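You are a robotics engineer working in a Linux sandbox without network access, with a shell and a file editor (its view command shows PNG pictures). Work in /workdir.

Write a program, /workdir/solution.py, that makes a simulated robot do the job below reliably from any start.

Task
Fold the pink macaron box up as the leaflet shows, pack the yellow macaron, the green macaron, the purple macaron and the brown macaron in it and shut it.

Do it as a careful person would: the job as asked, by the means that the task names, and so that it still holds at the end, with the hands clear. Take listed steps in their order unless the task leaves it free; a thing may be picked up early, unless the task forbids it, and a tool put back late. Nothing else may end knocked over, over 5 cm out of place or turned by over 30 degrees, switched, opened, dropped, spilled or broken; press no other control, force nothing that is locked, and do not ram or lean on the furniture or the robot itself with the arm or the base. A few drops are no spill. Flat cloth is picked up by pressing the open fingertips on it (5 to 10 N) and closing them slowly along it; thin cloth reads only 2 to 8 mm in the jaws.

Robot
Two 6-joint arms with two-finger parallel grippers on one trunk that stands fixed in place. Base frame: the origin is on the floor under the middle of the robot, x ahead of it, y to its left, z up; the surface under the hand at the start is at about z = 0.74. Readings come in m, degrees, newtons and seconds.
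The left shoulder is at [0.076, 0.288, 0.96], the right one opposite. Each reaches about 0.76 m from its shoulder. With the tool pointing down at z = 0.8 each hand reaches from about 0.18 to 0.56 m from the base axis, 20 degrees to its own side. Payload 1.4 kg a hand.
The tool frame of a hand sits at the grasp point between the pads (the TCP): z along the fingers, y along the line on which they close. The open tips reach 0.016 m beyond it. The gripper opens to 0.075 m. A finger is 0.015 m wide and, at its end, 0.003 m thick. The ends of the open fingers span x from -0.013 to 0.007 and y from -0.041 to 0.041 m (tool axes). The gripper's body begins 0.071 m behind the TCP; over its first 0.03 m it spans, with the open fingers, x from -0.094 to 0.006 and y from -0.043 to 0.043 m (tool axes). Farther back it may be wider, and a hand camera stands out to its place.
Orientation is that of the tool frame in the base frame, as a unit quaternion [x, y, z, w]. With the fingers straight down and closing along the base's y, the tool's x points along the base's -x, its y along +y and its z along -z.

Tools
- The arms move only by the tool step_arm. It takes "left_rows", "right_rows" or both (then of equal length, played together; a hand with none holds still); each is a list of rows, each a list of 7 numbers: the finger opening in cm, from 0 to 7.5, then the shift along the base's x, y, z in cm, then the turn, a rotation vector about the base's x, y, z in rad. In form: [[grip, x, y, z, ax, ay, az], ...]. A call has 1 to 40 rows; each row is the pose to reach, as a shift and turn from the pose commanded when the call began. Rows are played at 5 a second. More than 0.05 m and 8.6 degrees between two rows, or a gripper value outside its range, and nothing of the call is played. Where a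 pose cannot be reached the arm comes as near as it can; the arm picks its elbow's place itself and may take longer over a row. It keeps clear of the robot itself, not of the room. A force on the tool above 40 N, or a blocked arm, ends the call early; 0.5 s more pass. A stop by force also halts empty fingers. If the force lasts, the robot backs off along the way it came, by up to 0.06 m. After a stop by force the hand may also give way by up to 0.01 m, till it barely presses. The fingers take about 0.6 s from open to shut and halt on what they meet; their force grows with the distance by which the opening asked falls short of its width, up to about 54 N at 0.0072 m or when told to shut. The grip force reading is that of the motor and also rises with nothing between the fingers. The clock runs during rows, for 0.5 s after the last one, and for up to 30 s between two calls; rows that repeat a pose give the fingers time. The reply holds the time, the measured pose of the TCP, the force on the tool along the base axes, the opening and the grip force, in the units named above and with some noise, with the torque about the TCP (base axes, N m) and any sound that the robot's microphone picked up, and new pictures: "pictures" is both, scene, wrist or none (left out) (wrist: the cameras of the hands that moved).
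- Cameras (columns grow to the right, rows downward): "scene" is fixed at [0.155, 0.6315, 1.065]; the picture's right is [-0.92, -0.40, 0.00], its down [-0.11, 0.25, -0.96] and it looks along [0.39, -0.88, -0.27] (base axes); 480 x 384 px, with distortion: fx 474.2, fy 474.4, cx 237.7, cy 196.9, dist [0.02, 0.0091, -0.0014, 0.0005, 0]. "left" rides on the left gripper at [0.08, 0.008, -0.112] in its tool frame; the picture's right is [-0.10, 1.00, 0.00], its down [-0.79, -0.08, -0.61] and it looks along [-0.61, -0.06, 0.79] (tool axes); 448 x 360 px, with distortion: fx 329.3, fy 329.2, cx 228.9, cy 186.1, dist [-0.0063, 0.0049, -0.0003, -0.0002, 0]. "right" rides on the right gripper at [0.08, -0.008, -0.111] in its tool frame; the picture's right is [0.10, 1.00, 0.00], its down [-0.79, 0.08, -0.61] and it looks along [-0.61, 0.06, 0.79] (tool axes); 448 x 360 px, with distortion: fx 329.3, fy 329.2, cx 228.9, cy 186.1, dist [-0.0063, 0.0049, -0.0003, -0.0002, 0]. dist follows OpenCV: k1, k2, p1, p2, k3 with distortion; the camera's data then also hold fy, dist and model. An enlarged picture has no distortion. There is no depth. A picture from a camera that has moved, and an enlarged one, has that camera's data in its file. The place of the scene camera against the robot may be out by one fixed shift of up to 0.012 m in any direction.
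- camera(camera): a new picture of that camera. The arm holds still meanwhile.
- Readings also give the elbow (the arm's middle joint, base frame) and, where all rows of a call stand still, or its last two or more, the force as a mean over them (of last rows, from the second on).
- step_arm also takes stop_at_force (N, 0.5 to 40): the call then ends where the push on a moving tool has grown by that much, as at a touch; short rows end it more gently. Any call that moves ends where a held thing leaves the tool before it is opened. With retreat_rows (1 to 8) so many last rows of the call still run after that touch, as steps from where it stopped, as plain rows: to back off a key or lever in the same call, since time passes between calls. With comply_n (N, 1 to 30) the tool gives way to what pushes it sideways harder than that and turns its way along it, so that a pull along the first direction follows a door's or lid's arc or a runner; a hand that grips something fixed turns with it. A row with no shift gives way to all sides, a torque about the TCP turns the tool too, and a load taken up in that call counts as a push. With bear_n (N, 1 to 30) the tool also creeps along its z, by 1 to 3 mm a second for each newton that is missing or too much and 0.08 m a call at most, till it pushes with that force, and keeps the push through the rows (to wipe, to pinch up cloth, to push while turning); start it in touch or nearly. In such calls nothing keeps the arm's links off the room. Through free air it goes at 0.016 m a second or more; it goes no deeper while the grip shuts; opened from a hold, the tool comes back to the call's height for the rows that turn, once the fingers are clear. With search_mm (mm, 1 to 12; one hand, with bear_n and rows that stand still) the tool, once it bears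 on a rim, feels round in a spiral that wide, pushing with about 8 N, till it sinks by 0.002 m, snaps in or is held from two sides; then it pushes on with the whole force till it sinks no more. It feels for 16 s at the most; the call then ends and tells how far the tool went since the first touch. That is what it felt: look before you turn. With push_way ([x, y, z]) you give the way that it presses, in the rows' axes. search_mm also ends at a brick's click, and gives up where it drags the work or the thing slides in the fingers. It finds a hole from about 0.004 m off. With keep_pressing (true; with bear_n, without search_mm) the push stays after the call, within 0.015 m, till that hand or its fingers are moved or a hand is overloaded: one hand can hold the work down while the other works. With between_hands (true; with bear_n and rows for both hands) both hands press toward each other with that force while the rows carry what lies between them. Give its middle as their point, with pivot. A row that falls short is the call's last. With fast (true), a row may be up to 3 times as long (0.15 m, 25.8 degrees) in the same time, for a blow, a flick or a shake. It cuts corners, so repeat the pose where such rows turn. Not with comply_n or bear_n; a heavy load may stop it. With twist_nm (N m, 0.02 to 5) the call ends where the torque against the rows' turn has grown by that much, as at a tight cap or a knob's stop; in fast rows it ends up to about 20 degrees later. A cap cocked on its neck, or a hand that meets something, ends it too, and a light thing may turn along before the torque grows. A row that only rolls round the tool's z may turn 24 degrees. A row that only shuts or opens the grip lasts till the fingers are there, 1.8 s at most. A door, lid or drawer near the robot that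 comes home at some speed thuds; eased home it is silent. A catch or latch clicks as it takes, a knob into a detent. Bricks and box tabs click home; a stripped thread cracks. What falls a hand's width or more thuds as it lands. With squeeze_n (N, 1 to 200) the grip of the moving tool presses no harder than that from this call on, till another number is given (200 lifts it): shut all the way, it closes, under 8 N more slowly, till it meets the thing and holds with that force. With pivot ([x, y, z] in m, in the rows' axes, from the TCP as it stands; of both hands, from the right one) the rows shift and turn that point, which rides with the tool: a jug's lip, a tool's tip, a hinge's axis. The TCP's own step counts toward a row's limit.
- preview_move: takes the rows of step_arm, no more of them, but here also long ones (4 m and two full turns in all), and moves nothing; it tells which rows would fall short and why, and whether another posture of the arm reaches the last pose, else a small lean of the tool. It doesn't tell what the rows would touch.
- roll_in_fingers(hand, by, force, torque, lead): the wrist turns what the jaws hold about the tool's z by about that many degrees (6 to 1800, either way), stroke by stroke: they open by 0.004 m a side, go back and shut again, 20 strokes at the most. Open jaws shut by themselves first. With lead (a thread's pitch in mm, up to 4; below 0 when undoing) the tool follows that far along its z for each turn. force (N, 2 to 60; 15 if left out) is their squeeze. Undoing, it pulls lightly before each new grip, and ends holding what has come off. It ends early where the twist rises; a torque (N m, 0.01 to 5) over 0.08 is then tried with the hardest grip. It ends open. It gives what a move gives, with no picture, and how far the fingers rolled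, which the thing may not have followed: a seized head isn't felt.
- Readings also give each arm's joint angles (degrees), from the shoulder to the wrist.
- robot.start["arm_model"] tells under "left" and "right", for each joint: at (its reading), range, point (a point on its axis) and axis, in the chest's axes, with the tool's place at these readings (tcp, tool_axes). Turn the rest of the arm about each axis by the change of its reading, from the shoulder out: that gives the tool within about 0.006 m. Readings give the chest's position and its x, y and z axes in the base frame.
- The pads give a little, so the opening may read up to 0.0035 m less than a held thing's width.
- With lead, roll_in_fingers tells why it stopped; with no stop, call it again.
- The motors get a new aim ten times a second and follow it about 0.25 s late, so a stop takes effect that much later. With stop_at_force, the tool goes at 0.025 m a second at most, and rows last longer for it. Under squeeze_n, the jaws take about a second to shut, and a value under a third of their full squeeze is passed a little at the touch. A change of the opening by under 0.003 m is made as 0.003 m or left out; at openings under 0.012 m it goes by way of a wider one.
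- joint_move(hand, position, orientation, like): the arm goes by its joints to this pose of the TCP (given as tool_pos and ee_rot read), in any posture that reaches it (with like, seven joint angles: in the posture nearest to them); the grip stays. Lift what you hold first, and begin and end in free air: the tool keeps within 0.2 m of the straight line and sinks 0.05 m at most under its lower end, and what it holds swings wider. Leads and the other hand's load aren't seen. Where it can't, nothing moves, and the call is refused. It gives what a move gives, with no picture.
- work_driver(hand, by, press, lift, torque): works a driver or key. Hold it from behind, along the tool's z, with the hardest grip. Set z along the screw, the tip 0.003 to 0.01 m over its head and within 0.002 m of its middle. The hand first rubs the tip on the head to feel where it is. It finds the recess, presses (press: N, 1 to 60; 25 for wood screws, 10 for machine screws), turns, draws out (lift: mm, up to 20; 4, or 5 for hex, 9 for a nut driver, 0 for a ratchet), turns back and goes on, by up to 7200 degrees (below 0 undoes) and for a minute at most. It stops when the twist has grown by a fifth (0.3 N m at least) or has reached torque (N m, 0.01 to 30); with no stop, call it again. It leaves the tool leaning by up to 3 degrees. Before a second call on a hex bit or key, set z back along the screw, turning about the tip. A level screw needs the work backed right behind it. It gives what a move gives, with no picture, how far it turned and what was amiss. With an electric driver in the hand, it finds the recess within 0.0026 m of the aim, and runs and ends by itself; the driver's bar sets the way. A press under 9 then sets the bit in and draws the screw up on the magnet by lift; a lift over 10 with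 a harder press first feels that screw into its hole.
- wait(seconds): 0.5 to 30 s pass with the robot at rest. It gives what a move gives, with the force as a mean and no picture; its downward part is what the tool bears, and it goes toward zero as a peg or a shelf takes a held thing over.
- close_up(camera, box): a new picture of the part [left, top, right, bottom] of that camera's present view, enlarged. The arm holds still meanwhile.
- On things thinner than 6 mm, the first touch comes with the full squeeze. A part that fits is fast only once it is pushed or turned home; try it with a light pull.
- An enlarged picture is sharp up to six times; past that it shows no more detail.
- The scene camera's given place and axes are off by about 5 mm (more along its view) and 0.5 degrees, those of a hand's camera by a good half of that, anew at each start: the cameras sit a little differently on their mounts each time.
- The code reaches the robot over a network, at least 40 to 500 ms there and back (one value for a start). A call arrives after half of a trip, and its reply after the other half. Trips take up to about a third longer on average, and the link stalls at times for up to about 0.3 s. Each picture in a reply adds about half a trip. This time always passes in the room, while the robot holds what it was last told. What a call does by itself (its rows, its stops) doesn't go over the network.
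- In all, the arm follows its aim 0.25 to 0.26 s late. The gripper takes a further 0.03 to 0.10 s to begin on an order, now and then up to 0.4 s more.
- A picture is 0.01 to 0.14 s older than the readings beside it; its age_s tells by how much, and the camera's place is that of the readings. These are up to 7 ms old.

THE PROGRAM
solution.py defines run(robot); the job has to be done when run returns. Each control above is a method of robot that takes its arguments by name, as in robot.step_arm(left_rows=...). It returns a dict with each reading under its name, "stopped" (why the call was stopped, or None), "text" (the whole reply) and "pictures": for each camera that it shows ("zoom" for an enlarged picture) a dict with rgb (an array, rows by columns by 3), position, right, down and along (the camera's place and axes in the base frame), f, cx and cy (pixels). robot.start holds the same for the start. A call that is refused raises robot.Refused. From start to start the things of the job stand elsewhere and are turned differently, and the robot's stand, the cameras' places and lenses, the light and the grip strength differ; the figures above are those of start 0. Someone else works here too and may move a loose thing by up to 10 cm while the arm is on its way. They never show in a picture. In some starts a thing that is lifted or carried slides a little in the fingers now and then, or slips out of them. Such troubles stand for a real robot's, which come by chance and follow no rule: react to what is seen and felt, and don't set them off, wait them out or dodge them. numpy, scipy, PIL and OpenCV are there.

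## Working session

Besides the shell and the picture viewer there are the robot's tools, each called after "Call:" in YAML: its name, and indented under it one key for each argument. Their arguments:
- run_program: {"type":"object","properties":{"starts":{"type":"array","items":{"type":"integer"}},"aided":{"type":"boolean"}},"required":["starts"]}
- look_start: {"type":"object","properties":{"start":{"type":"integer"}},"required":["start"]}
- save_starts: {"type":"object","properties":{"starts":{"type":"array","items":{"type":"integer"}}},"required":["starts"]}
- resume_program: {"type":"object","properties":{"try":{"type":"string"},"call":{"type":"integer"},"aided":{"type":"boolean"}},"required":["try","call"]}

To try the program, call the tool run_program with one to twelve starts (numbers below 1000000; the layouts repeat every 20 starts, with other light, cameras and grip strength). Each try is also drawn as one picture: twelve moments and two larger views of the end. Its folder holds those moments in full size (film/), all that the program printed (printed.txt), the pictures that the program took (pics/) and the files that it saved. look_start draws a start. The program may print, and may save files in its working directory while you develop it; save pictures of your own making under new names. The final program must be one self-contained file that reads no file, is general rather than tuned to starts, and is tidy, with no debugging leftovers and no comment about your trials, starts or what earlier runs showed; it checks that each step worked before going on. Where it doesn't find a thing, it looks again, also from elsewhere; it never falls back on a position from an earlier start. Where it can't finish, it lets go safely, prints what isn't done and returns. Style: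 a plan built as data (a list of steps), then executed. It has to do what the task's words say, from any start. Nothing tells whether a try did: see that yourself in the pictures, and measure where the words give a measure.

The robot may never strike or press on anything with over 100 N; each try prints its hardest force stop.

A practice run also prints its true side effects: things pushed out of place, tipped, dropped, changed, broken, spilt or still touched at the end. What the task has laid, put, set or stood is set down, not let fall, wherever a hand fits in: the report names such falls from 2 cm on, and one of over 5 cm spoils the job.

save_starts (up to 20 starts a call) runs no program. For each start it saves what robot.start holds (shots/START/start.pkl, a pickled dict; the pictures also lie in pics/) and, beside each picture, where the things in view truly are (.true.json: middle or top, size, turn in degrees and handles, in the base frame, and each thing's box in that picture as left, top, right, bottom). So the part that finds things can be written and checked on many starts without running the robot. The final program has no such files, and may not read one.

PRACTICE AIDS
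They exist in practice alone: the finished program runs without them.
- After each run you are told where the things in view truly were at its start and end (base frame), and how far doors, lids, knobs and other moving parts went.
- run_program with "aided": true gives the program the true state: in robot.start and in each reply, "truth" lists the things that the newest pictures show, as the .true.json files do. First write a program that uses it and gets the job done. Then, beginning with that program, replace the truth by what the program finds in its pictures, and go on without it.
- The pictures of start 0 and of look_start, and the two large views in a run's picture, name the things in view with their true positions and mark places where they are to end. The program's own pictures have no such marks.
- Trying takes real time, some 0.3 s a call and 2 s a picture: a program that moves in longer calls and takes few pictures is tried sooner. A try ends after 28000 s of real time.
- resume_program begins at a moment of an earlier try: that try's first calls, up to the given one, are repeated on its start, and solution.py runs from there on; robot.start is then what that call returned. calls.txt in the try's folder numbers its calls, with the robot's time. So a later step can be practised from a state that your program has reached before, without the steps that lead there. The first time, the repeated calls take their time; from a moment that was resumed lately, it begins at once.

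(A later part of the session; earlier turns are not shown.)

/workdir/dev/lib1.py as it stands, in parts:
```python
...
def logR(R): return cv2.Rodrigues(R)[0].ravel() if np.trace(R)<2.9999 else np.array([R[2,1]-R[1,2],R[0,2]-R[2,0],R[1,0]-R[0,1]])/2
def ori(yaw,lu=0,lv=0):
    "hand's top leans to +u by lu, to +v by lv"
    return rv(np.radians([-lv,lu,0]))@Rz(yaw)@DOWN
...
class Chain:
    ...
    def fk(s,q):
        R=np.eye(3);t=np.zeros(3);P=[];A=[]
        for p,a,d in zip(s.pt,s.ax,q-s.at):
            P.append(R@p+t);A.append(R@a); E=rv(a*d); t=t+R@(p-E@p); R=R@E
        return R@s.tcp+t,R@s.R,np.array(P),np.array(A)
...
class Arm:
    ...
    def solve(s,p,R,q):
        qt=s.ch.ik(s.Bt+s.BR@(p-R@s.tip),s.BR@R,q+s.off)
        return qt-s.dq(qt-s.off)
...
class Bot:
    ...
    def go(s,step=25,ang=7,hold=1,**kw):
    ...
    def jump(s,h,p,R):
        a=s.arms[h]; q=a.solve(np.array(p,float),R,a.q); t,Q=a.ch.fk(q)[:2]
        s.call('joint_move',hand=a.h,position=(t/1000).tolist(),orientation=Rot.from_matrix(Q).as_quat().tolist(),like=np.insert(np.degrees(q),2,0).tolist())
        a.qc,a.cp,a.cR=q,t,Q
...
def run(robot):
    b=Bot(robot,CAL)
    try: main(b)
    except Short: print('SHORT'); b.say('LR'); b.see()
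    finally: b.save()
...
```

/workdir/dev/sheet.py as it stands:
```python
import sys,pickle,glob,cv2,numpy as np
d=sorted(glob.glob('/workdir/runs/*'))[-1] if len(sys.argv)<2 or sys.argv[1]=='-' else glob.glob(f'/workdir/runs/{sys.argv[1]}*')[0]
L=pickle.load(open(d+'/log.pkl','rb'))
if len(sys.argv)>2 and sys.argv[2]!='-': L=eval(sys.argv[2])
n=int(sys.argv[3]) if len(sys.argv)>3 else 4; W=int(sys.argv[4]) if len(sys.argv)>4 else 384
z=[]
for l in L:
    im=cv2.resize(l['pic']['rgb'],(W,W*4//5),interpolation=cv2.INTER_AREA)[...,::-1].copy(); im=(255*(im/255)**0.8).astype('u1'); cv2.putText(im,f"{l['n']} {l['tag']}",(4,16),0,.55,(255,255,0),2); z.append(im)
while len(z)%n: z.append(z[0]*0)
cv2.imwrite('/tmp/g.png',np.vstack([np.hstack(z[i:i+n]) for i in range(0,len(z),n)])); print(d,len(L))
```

View /tmp/g.png

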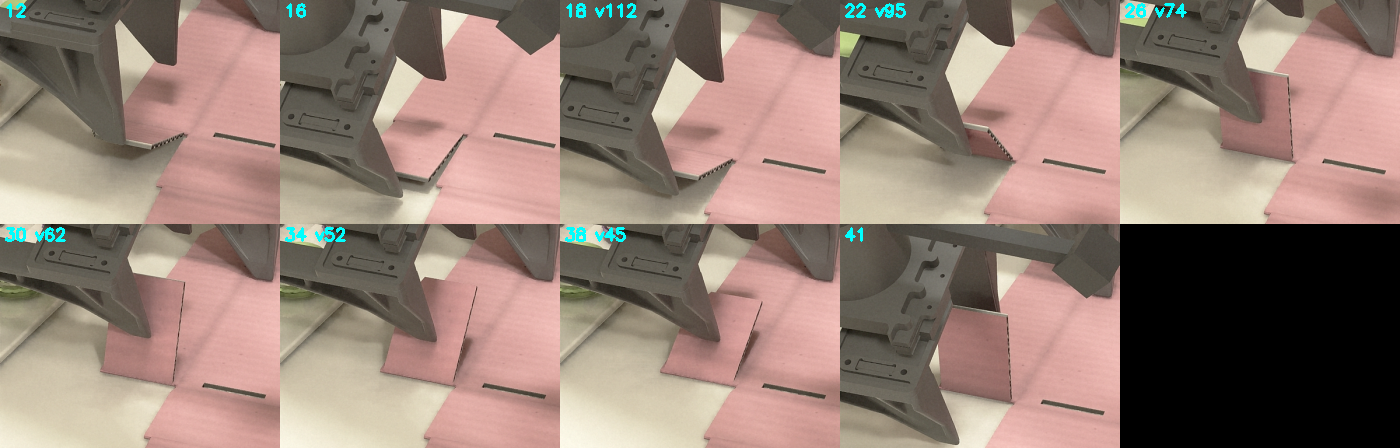

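```bash
cd /workdir/dev
cat > /tmp/p.py <<'E'
import pickle,numpy as np,cv2
np.set_printoptions(precision=3,suppress=True)
def hit(s,px,ax,val):
    p=pickle.load(open(f'/workdir/shots/{s}/start.pkl','rb'))['pictures']['scene']
    d=p['along']+p['right']*(px[0]-p['cx'])/p['f']+p['down']*(px[1]-p['cy'])/p['f']
    return p['position']+d*(val-p['position'][ax])/d[ax]
for s,pts in ((15,[(248,273),(420,289),(248,314)]),(16,[(722-480,1408-1152),(895-480,1414-1152),(722-480,1447-1152)]),(3,[(1697-1440,343),(1697-1440,380)])):
    a=hit(s,pts[0],2,0.893);print(s,a,[hit(s,q,1,a[1]) for q in pts[1:]])
ims=[]
for s in range(20):
    p=pickle.load(open(f'/workdir/shots/{s}/start.pkl','rb'))['pictures']['scene']
    yy,xx=np.meshgrid(np.arange(0.5,-0.6,-0.003),np.arange(0.7,0.0,-0.003))
    P=np.stack([xx,yy,0*xx+0.74],-1)-p['position'];z=P@p['along']
    im=cv2.remap(p['rgb'],(p['cx']+p['f']*(P@p['right'])/z).astype('f4'),(p['cy']+p['f']*(P@p['down'])/z).astype('f4'),1)
    for y in np.arange(-0.5,0.5,0.1): cv2.line(im,(int((0.5-y)/.003),226),(int((0.5-y)/.003),233-0),(0,255,255) if abs(y)>.01 else (255,0,0),1)
    for x in (.1,.2,.3,.4,.5): cv2.line(im,(355,int((0.7-x)/.003)),(366,int((0.7-x)/.003)),(0,255,255),1)
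    cv2.putText(im,str(s),(3,15),0,.5,(255,255,0),1);ims.append(im)
cv2.imwrite('/tmp/g.png',np.vstack([np.hstack(ims[i*4:i*4+4]) for i in range(5)])[...,::-1])
E
python3 /tmp/p.py
cat > e4.py <<'E'
import re
def main(b):
    rng=np.random.default_rng(0); out=[]
    def rows(a,qs):
        T=[a.ch.fk(q)[:2] for q in qs]
        return [[a.g/10,*((p-a.cp)/10).tolist(),*logR(R@a.cR.T).tolist()] for p,R in T]
    ok=lambda a,qs: all(((q>a.ch.lim[:,0]+.03)&(q<a.ch.lim[:,1]-.03)).all() for q in qs)
    for k in range(8):
        b.jump('L',(0,260,150),ori(0))
        RR=ori(rng.uniform(-40,130),rng.uniform(-15,5),rng.uniform(-35,0))
        b.jump('R',(-20,-70,90),RR); g=75*(k%2); b.go(R=[((-20,-70,90),RR,g)],L=[((0,260,150),ori(0),75*(k//2%2))])
        for i in range(25):
            Q=ori(rng.uniform(-130,40),rng.uniform(-15,5),rng.uniform(0,35)); u=rng.uniform(-100,60); z=90+rng.uniform(-20,40)
            qs=[b.L.solve(np.array([u,v,z]),Q,b.L.q) for v in np.r_[240,220:-95:-8]][:40]
            qs=[q for q in qs if ok(b.L,[q])]
            if len(qs)<20: continue
            t=b.robot.preview_move(left_rows=rows(b.L,qs))['text']
            out.append(dict(qs=qs,qr=b.R.qc,gl=b.L.g,gr=b.R.g,text=t))
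    b.jump('R',(0,-300,150),ori(0))
    for i in range(40):
        Q=ori(rng.uniform(-130,40),rng.uniform(-15,5),rng.uniform(0,25)); v=rng.uniform(-50,100); z=rng.uniform(0,60)
        qs=[b.L.solve(np.array([u,v,z]),Q,b.L.q) for u in np.r_[-20:-260:-6]][:40]
        qs=[q for q in qs if ok(b.L,[q])]
        if len(qs)<20: continue
        t=b.robot.preview_move(left_rows=rows(b.L,qs))['text']
        out.append(dict(qs=qs,qr=b.R.qc,gl=b.L.g,gr=b.R.g,text=t))
    pickle.dump(out,open('pv.pkl','wb'))
    for o in out[:3]+out[-3:]: print(o['text'][:260])
E
cat cal2.py lib1.py e4.py > ../solution.py
```

```text
15 [0.143 0.473 0.893] [array([-0.072,  0.473,  0.907]), array([0.143, 0.473, 0.831])]
16 [0.133 0.53  0.893] [array([-0.072,  0.53 ,  0.902]), array([0.133, 0.53 , 0.841])]
3 [ 0.152 -0.47   0.893] [array([ 0.153, -0.47 ,  0.83 ])]
```

Call:
run_program:
  starts: [2]

```text
start 2: the program ran to its end; ended at 91 s after 265 calls; force stops 0; side effects: none; picture: runs/012_start2/film.png
truly, at the start (base frame, m): pink macaron box middle [0.332, -0.008, 0.741], turned -173.0 degrees; macaron middle [0.535, 0.101, 0.757], turned 91.0 degrees; pink macaron box inside top [0.332, -0.009, 0.743], turned -173.0 degrees; macaron middle [0.537, 0.021, 0.757], turned 131.0 degrees; macaron middle [0.538, -0.059, 0.757], turned 171.0 degrees; macaron middle [0.54, -0.139, 0.757], turned -149.0 degrees; pink macaron box back wall middle [0.343, -0.108, 0.741], turned to -0.0 degrees (shut 90.0, open 0.0); pink macaron box right back ear middle [0.249, -0.118, 0.741], turned to 0.0 degrees (shut 90.0, open 0.0); pink macaron box lid middle [0.355, -0.203, 0.741], turned to 0.0 degrees (shut 90.0, open 0.0); pink macaron box right lid wing middle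 [0.27, -0.216, 0.741], turned to 0.0 degrees (shut 90.0, open 0.0); pink macaron box right side middle [0.237, -0.019, 0.741], turned to -0.0 degrees (shut 90.0, open 0.0); pink macaron box left back ear middle [0.438, -0.096, 0.741], turned to 0.0 degrees (shut 90.0, open 0.0); pink macaron box left lid wing middle [0.44, -0.196, 0.741], turned to 0.0 degrees (shut 90.0, open 0.0); pink macaron box right front ear middle [0.225, 0.083, 0.741], turned to -0.0 degrees (shut 90.0, open 0.0); pink macaron box left side middle [0.427, 0.003, 0.741], turned to -0.0 degrees (shut 90.0, open 0.0); pink macaron box front wall middle [0.32, 0.092, 0.741], turned to -0.0 degrees (shut 90.0, open 0.0)
truly, at the end (base frame, m): pink macaron box middle [0.332, -0.008, 0.741], turned -173.0 degrees; macaron middle [0.535, 0.101, 0.757], turned 91.0 degrees; pink macaron box inside top [0.332, -0.009, 0.743], turned -173.0 degrees; macaron middle [0.537, 0.021, 0.757], turned 131.0 degrees; macaron middle [0.538, -0.059, 0.757], turned 171.0 degrees; pink macaron box lid flap middle [0.365, -0.293, 0.741], turned to 0.0 degrees (shut 90.0, open 0.0); beaded ring middle [0.33, 0.345, 0.745], turned -90.0 degrees; pink macaron box lid middle [0.355, -0.203, 0.741], turned to 0.0 degrees (shut 90.0, open 0.0); pink macaron box inner wall middle [0.314, 0.146, 0.741], turned to 0.0 degrees (shut 90.0, open 0.0); pink macaron box left lid wing middle [0.44, -0.196, 0.741], turned to 0.0 degrees (shut 90.0, open 0.0); pink macaron box right lid wing middle [0.27, -0.216, 0.741], turned to 0.0 degrees (shut 90.0, open 0.0); pink macaron box wall top middle [0.317, 0.12, 0.741], turned to -0.0 degrees (shut 90.0, open 0.0); ribbed ring middle [0.425, 0.345, 0.747], turned -90.0 degrees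; pink macaron box front wall middle [0.32, 0.092, 0.741], turned to -0.0 degrees (shut 90.0, open 0.0); pink macaron box right front ear middle [0.225, 0.083, 0.741], turned to -0.0 degrees (shut 90.0, open 0.0); pink macaron box left front ear middle [0.415, 0.105, 0.741], turned to -0.0 degrees (shut 90.0, open 0.0)
truly, parts that move: pink macaron box back wall turns from 90 (shut) to 0 (open) degrees: -0 at the start, -0 to -0 on the way, -0 at the end; pink macaron box right back ear turns from 90 (shut) to 0 (open) degrees: 0 at the start, 0 to 0 on the way, 0 at the end; pink macaron box lid turns from 90 (shut) to 0 (open) degrees: 0 at the start, 0 to 0 on the way, 0 at the end; pink macaron box right lid wing turns from 90 (shut) to 0 (open) degrees: 0 at the start, 0 to 0 on the way, 0 at the end; pink macaron box right side turns from 90 (shut) to 0 (open) degrees: -0 at the start, -0 to -0 on the way, -0 at the end; pink macaron box left back ear turns from 90 (shut) to 0 (open) degrees: 0 at the start, 0 to 0 on the way, 0 at the end; pink macaron box left lid wing turns from 90 (shut) to 0 (open) degrees: 0 at the start, 0 to 0 on the way, 0 at the end; pink macaron box right front ear turns from 90 (shut) to 0 (open) degrees: -0 at the start, -0 to -0 on the way, -0 at the end
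left hand would fall short: row 38, 39 (row 38: the arm would meet the other arm; short by 0.009 m and 0.0 degrees; no clear posture reaches the last pose from here; it does with the tool turned by [-7.0, -11.0, 7.0] degrees about the base axes)
left hand would fall short: row 2, 3, 4, 5, 6, 7, 8, 9, 10, 11, 12, 13, 14, 15, 16, 17, 18, 19, 20, 21, 22, 23, 24, 25, 26, 27, 28, 29, 30, 31, 32, 33, 34, 35, 36, 37, 38, 39, 40 (row 2: the arm would meet the robot's body; short by 0.017 m and 0.0 degrees; no
left hand would fall short: row 27, 28, 29, 30, 31, 32, 33, 34, 35, 36, 37, 38, 39, 40 (row 27: the arm would meet the other arm; short by 0.008 m and 0.0 degrees; no clear posture reaches the last pose from here)
left hand would fall short: row 13, 14, 15, 16, 17, 18, 19, 20, 21, 22, 23, 24, 25, 26, 27, 28, 29, 30, 31, 32, 33, 34, 35, 36, 37, 38, 39, 40 (row 13: the arm would meet the robot's body; short by 0.004 m and 0.0 degrees; no clear posture reaches the last pos
left hand would fall short: row 10, 11, 12, 13, 14, 15, 16, 17, 18, 19, 20, 21, 22, 23, 24, 25, 26, 27, 28, 29, 30, 31, 32, 33, 34, 35, 36, 37, 38, 39, 40 (row 10: the arm would meet the robot's body; short by 0.003 m and 0.0 degrees; no clear posture reaches 
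left hand would fall short: row 11, 12, 13, 14, 15, 16, 17, 18, 19, 20, 21, 22, 23, 24, 25, 26, 27, 28, 29, 30, 31, 32, 33, 34, 35, 36, 37, 38, 39, 40 (row 11: the arm would meet the robot's body; short by 0.008 m and 0.0 degrees; no clear posture reaches the
```

View /tmp/g.png

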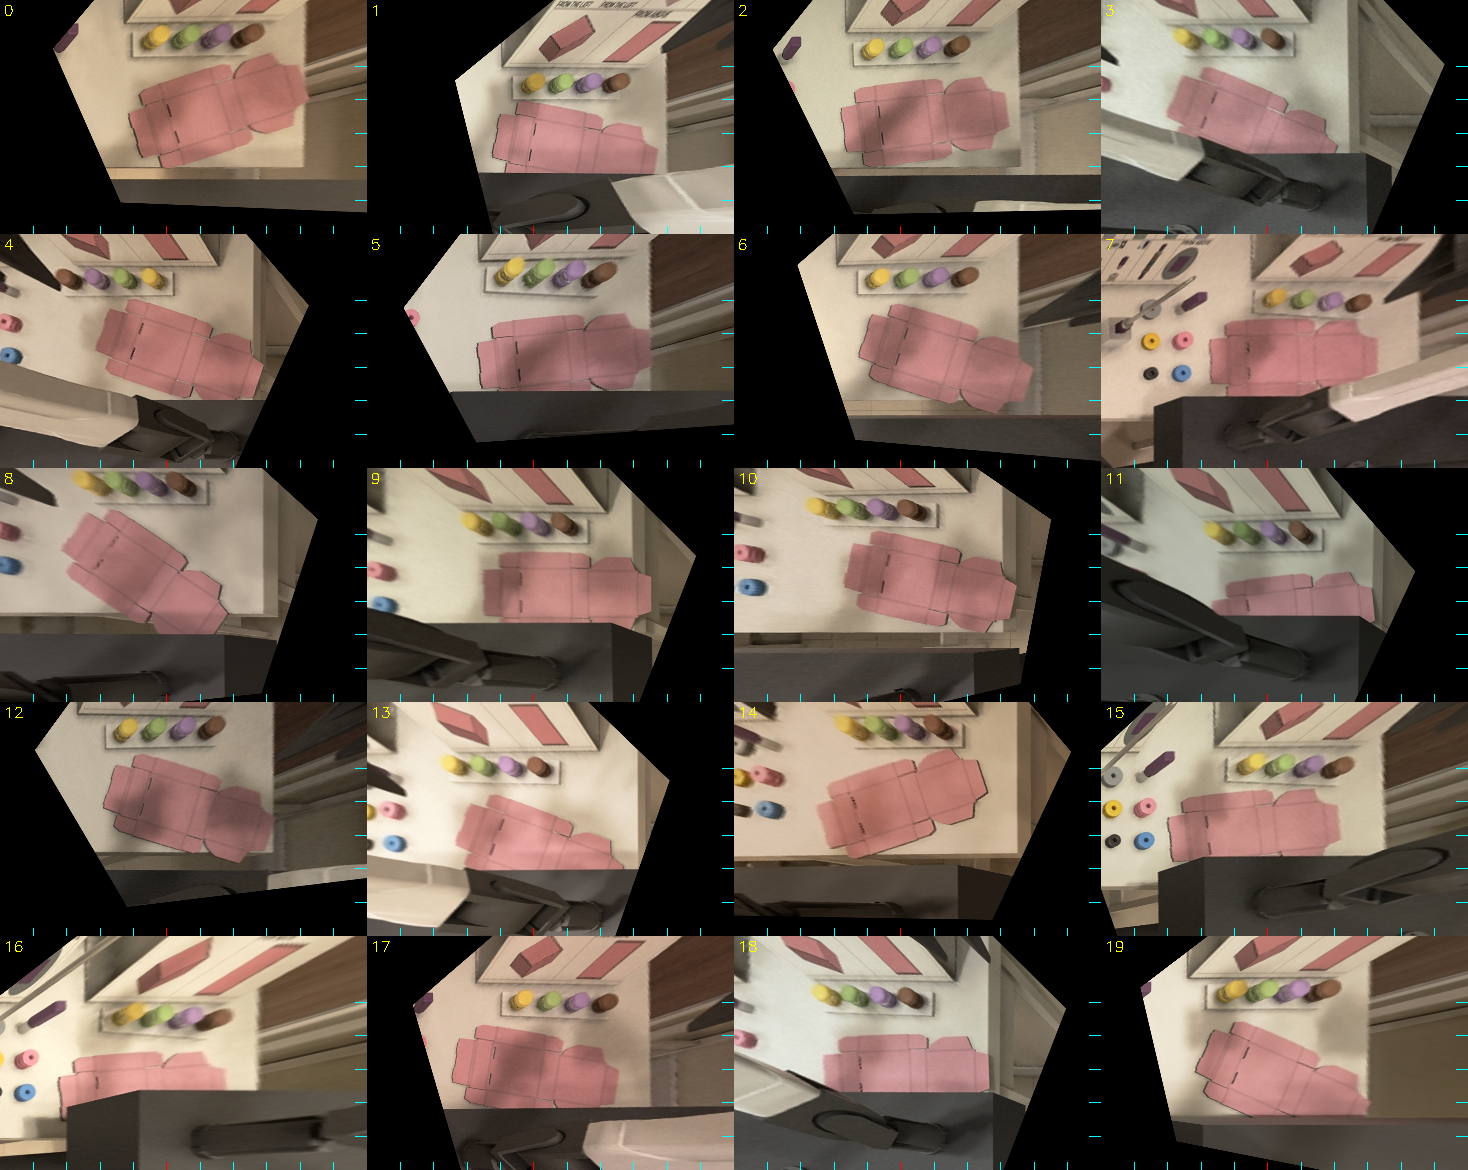

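```bash
cd /workdir; ls; ls dev runs; cat dev/lib1.py; cat dev/cal2.py
```

```text
dev
pics
runs
shots
solution.py
start0
dev:
cal2.py
e1.py
e2.py
e3.py
e4.py
kin0.py
lib0.py
lib1.py
sheet.py
vis0.py

runs:
002_start2
003_start2
004_start2
005_start2
006_start2
007_start2
008_start2
009_start2
010_start2
011_start2
012_start2
import numpy as np, cv2, pickle
from scipy.spatial.transform import Rotation as Rot
np.set_printoptions(precision=1,suppress=True,linewidth=170)
DOWN=np.diag([-1.,1.,-1.]); J=[0,1,3,4,5,6]
def rv(v):
    t=np.sqrt(v[0]**2+v[1]**2+v[2]**2)
    if t<1e-12: return np.eye(3)
    K=np.array([[0,-v[2],v[1]],[v[2],0,-v[0]],[-v[1],v[0],0]])/t; return np.eye(3)+np.sin(t)*K+(1-np.cos(t))*K@K
def Rx(d): return rv([np.radians(d),0,0])
def Ry(d): return rv([0,np.radians(d),0])
def Rz(d): return rv([0,0,np.radians(d)])
def logR(R): return cv2.Rodrigues(R)[0].ravel() if np.trace(R)<2.9999 else np.array([R[2,1]-R[1,2],R[0,2]-R[2,0],R[1,0]-R[0,1]])/2
def ori(yaw,lu=0,lv=0):
    "hand's top leans to +u by lu, to +v by lv"
    return rv(np.radians([-lv,lu,0]))@Rz(yaw)@DOWN
def cross(a,b): return np.stack([a[...,1]*b[...,2]-a[...,2]*b[...,1],a[...,2]*b[...,0]-a[...,0]*b[...,2],a[...,0]*b[...,1]-a[...,1]*b[...,0]],-1)
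class Chain:
    def __init__(s,m,chest=(0,0,0.96)):
        s.at=np.radians(np.array(m['at'])[J]); s.pt=(np.array(m['point'])[J]+chest)*1000; s.ax=np.array(m['axis'])[J]; s.ax/=np.linalg.norm(s.ax,axis=1)[:,None]
        s.tcp=(np.array(m['tcp'])+chest)*1000; u,_,v=np.linalg.svd(np.array(m['tool_axes']).T); s.R=u@v
        s.lim=np.radians(np.array(m['range'])[J])
    def fk(s,q):
        R=np.eye(3);t=np.zeros(3);P=[];A=[]
        for p,a,d in zip(s.pt,s.ax,q-s.at):
            P.append(R@p+t);A.append(R@a); E=rv(a*d); t=t+R@(p-E@p); R=R@E
        return R@s.tcp+t,R@s.R,np.array(P),np.array(A)
    def ik(s,p,R,q):
        q=np.array(q,float)
        for _ in range(40):
            t,Q,P,A=s.fk(q); e=np.r_[p-t,logR(R@Q.T)*150]
            if abs(e).max()<1e-2: break
            Jm=np.vstack([cross(A,t-P).T,A.T*150]); d=np.linalg.solve(Jm.T@Jm+np.eye(6),Jm.T@e); q+=d*min(1,0.4/abs(d).max())
        return q
    def grav(s,q):
        t,R,P,A=s.fk(q)
        C=np.array([P[0],(P[1]+P[2])/2,(P[2]+P[3])/2,(P[3]+P[4])/2,P[5],P[5]+R[:,2]*30]); m=np.array([0,1.47,.98,.47,.4,.65])
        M=np.cumsum(m[::-1])[::-1]; S=np.cumsum((m[:,None]*C)[::-1],0)[::-1]-M[:,None]*P
        return (cross(S,np.array([0,0,-9.81e-3]))*A).sum(1)
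G0=np.array([0,8,4.7,0,0,0])
class Arm:
    def __init__(s,name,start,cal):
        s.h=name; s.ch=Chain(cal['model'][name]); s.__dict__.update(cal[name]); s.read(start)
        s.cp,s.cR,s.qc=s.p,s.R,s.q; s.g=start[name+'_grip_width']*1000; s.tip=np.array([0,0,16.])
    def read(s,r):
        s.p=np.array(r[s.h+'_tool_pos'])*1000; s.R=Rot.from_quat(r[s.h+'_ee_rot']).as_matrix(); s.F=np.array(r.get(s.h+'_mean force',r[s.h+'_force']))
        s.q=s.ch.ik(s.p,s.R,np.radians(np.array(r[s.h+'_joint angles'])[J])); s.w=r[s.h+'_grip_width']*1000
    def dq(s,q): return s.off+s.sag*(s.ch.grav(q)-G0)
    def true(s,q,tip=None):
        t,R,_,_=s.ch.fk(q+s.dq(q)); R=s.BR.T@R
        return s.BR.T@(t-s.Bt)+R@(s.tip if tip is None else tip),R
    def solve(s,p,R,q):
        qt=s.ch.ik(s.Bt+s.BR@(p-R@s.tip),s.BR@R,q+s.off)
        return qt-s.dq(qt-s.off)
class Short(Exception): pass
class Bot:
    def __init__(s,robot,cal):
        s.robot=robot; s.r=robot.start; s.log=[]; s.n=0; s.truth={}; s.note(s.r); s.scene=cal['scene']; s.cal=cal
        s.L=Arm('left',s.r,cal); s.R=Arm('right',s.r,cal); s.arms={'L':s.L,'R':s.R}
    def note(s,r):
        for t in r.get('truth') or []: s.truth[t['name'].replace('pink macaron box','').strip() or 'box']=t
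    def call(s,name,**kw):
        r=getattr(s.robot,name)(**kw); s.n+=1
        if 'left_tool_pos' in r:
            s.r=r; s.L.read(r); s.R.read(r)
        s.note(r)
        ex=[l for l in r['text'].split('\n') if l and not l.startswith(('t:','left_','right_','chest','left joints','right joints','stops so far'))]
        if ex and name not in('camera','close_up'): print('   !',s.n,' | '.join(ex)[:260])
        return r
    def plan(s,a,pts,step,ang):
        lim=None;out=[];q=a.qc;(p,R),g=a.true(q),a.g
        for w in pts:
            P=np.array(w[0],float); Q=R if len(w)<2 or w[1] is None else w[1]; gg=g if len(w)<3 else w[2]; d=logR(Q@R.T)
            n=max(1,int(np.ceil(max(np.linalg.norm(P-p)/step,np.degrees(np.linalg.norm(d))/ang)-1e-2)))
            for i in range(1,n+1):
                q=a.solve(p+(P-p)*i/n,rv(d*i/n)@R,q); out.append((q,g+(gg-g)*i/n))
                if (q<a.ch.lim[:,0]).any() or (q>a.ch.lim[:,1]).any(): lim=q
            p,R,g=P,Q,gg
        if lim is not None: print('LIMIT',a.h,np.degrees(lim))
        return out
    def go(s,step=25,ang=7,hold=1,**kw):
        paths={s.arms[h]:s.plan(s.arms[h],kw.pop(h),step,ang) for h in 'LR' if h in kw}
        n=max(len(v) for v in paths.values())+hold
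        for v in paths.values(): v+=[v[-1]]*(n-len(v))
        for i in range(0,n,40):
            args={}
            for a,v in paths.items():
                T=[a.ch.fk(q)[:2] for q,g in v[i:i+40]]
                args[a.h+'_rows']=[[float(np.clip(g,0,75))/10,*((p-a.cp)/10).tolist(),*logR(R@a.cR.T).tolist()] for (p,R),(q,g) in zip(T,v[i:i+40])]
            r=s.call('step_arm',**args,**kw)
            for a,v in paths.items():
                a.qc,a.g=v[i:i+40][-1]
                if r['stopped'] or 'short' in r['text']: a.qc=a.q
                a.cp,a.cR=a.ch.fk(a.qc)[:2]
            if 'short' in r['text']: raise Short
            if r['stopped']: break
        return r
    def jump(s,h,p,R):
        a=s.arms[h]; q=a.solve(np.array(p,float),R,a.q); t,Q=a.ch.fk(q)[:2]
        s.call('joint_move',hand=a.h,position=(t/1000).tolist(),orientation=Rot.from_matrix(Q).as_quat().tolist(),like=np.insert(np.degrees(q),2,0).tolist())
        a.qc,a.cp,a.cR=q,t,Q
    def at(s,h): a=s.arms[h]; return a.true(a.q)[0]
    def cmd(s,h): a=s.arms[h]; return a.true(a.qc)[0]
    def say(s,h,tag=''):
        for k in h:
            a=s.arms[k]; print(s.n,tag,k,'at',s.at(k),'lag',s.cmd(k)-s.at(k),'F',a.F,'w %.1f'%a.w)
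    def keep(s,cam,pic,tag):
        s.log.append(dict(tag=tag,n=s.n,cam=cam,pic=pic,q={a.h:a.q for a in s.arms.values()},read={k:v for k,v in s.r.items() if k not in('pictures','text')},truth=dict(s.truth))); return pic
    def snap(s,cam,tag=''): return s.keep(cam,s.call('camera',camera=cam)['pictures'][cam],tag)
    def see(s,P=(0,0,30),size=300,tag=''):
        c=s.scene; d=(s.cal['Bt']+s.cal['BR']@np.array(P,float))/1000-c['position']; z=d@c['along']; u=c['cx']+c['f']*(d@c['right'])/z; v=c['cy']+c['f']*(d@c['down'])/z
        W,H=480,384; w=min(W,size/1000*c['f']/z); hh=w*H/W
        u=np.clip(u,w/2,W-w/2); v=np.clip(v,hh/2,H-hh/2)
        s.keep('zoom',s.call('close_up',camera='scene',box=[int(x) for x in(u-w/2,v-hh/2,u+w/2,v+hh/2)])['pictures']['zoom'],tag)
        s.angles(tag)
    def angles(s,tag=''):
        t=s.truth['box']; c=s.cal['BR'].T@(np.array(t['centre'])*1000-s.cal['Bt'])
        print('  ',s.n,tag,'box',c.round(),t['yaw'],t['tilt'],{''.join(w[0] for w in k.split()):t['now'] for k,t in s.truth.items() if 'now' in t and abs(t['now'])>0.4})
    def save(s): pickle.dump(s.log,open('log.pkl','wb'))
def run(robot):
    b=Bot(robot,CAL)
    try: main(b)
    except Short: print('SHORT'); b.say('LR'); b.see()
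    finally: b.save()
def ang(b,k): return b.truth[k]['now']
from numpy import array
CAL={'model': {'left': {'at': [40.97, 10.77, 0.0, 86.16, 82.57, 90.38, 40.3], 'range': [[-148.0, 173.0], [-88.0, 118.0], [0.0, 0.0], [2.0, 175.0], [-88.0, 88.0], [2.0, 178.0], [-118.0, 118.0]], 'point': [[0.06, 0.3, -0.0409], [0.0751, 0.2869, 0.0], [0.0751, 0.2869, 0.0], [0.1123, 0.2545, 0.2593], [0.3014, 0.0903, 0.2893], [0.3318, 0.064, 0.2157], [0.3023, 0.0899, 0.18]], 'axis': [[0.0, 0.0, -1.0], [0.6557, 0.755, 0.0], [0.0, 0.0, 0.0], [0.6557, 0.755, 0.0], [0.6557, 0.755, 0.0], [0.755, -0.6557, 0.0086], [-0.0109, 0.0006, 0.9999]], 'slides': [False, False, False, False, False, False, False], 'tcp': [0.2598, 0.0903, 0.0486], 'tool_axes': [[-0.9999, 0.0116, -0.0109], [0.0116, 0.9999, -0.0005], [0.0109, -0.0006, -0.9999]]}, 'right': {'at': [30.39, 14.85, 0.0, 94.17, 71.33, 89.7, 29.82], 'range': [[-148.0, 173.0], [-88.0, 118.0], [0.0, 0.0], [2.0, 175.0], [-88.0, 88.0], [2.0, 178.0], [-118.0, 118.0]], 'point': [[0.06, -0.3, -0.0409], [0.0772, -0.2899, 0.0], [0.0772, -0.2899, 0.0], [0.1356, -0.2556, 0.2552], [0.3523, -0.1286, 0.2321], [0.386, -0.1088, 0.1578], [0.3516, -0.1288, 0.1228]], 'axis': [[0.0, 0.0, 1.0], [-0.5059, 0.8626, 0.0], [0.0, 0.0, 0.0], [-0.5059, 0.8626, 0.0], [-0.5059, 0.8626, 0.0], [-0.8626, -0.5059, 0.006], [-0.0078, 0.0015, -1.0]], 'slides': [False, False, False, False, False, False, False], 'tcp': [0.3066, -0.129, -0.0079], 'tool_axes': [[-0.9999, -0.01, 0.0078], [-0.01, 1.0, 0.0016], [-0.0078, 0.0015, -1.0]]}}, 'Bt': array([332.,  -8., 740.]), 'BR': array([[ 0.992966, -0.118404,  0.      ],
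       [ 0.118404,  0.992966,  0.      ],
       [ 0.      ,  0.      ,  1.      ]]), 'scene': {'position': array([0.1275, 0.6295, 1.1574]), 'right': array([-0.897 , -0.4421,  0.    ]), 'down': array([-0.1809,  0.3671, -0.9124]), 'along': array([ 0.4033, -0.8184, -0.4092]), 'f': 471.5, 'cx': 237.7, 'cy': 196.9, 'fy': 471.7, 'dist': array([ 0.02  ,  0.0091, -0.0014,  0.0005,  0.    ]), 'model': 'radial', 'age_s': 0.05}, 'left': {'off': array([ 0.00192 ,  0.013963,  0.000873, -0.001047,  0.02234 , -0.032638]), 'sag': array([0.      , 0.000349, 0.      , 0.010996, 0.027053, 0.      ]), 'Bt': array([328.883947,  -1.971374, 732.938903]), 'BR': array([[ 0.992876, -0.118389,  0.013439],
       [ 0.118409,  0.992965, -0.000698],
       [-0.013261,  0.002284,  0.999909]])}, 'right': {'off': array([-0.011345, -0.01309 ,  0.020769, -0.118508, -0.035954,  0.07278 ]), 'sag': array([ 0.      ,  0.001571, -0.000698,  0.008378,  0.020595,  0.      ]), 'Bt': array([351.519174,  -1.100681, 738.913033]), 'BR': array([[ 0.99268 , -0.118817,  0.021642],
       [ 0.118999,  0.992867, -0.007324],
       [-0.020618,  0.009846,  0.999739]])}}
```

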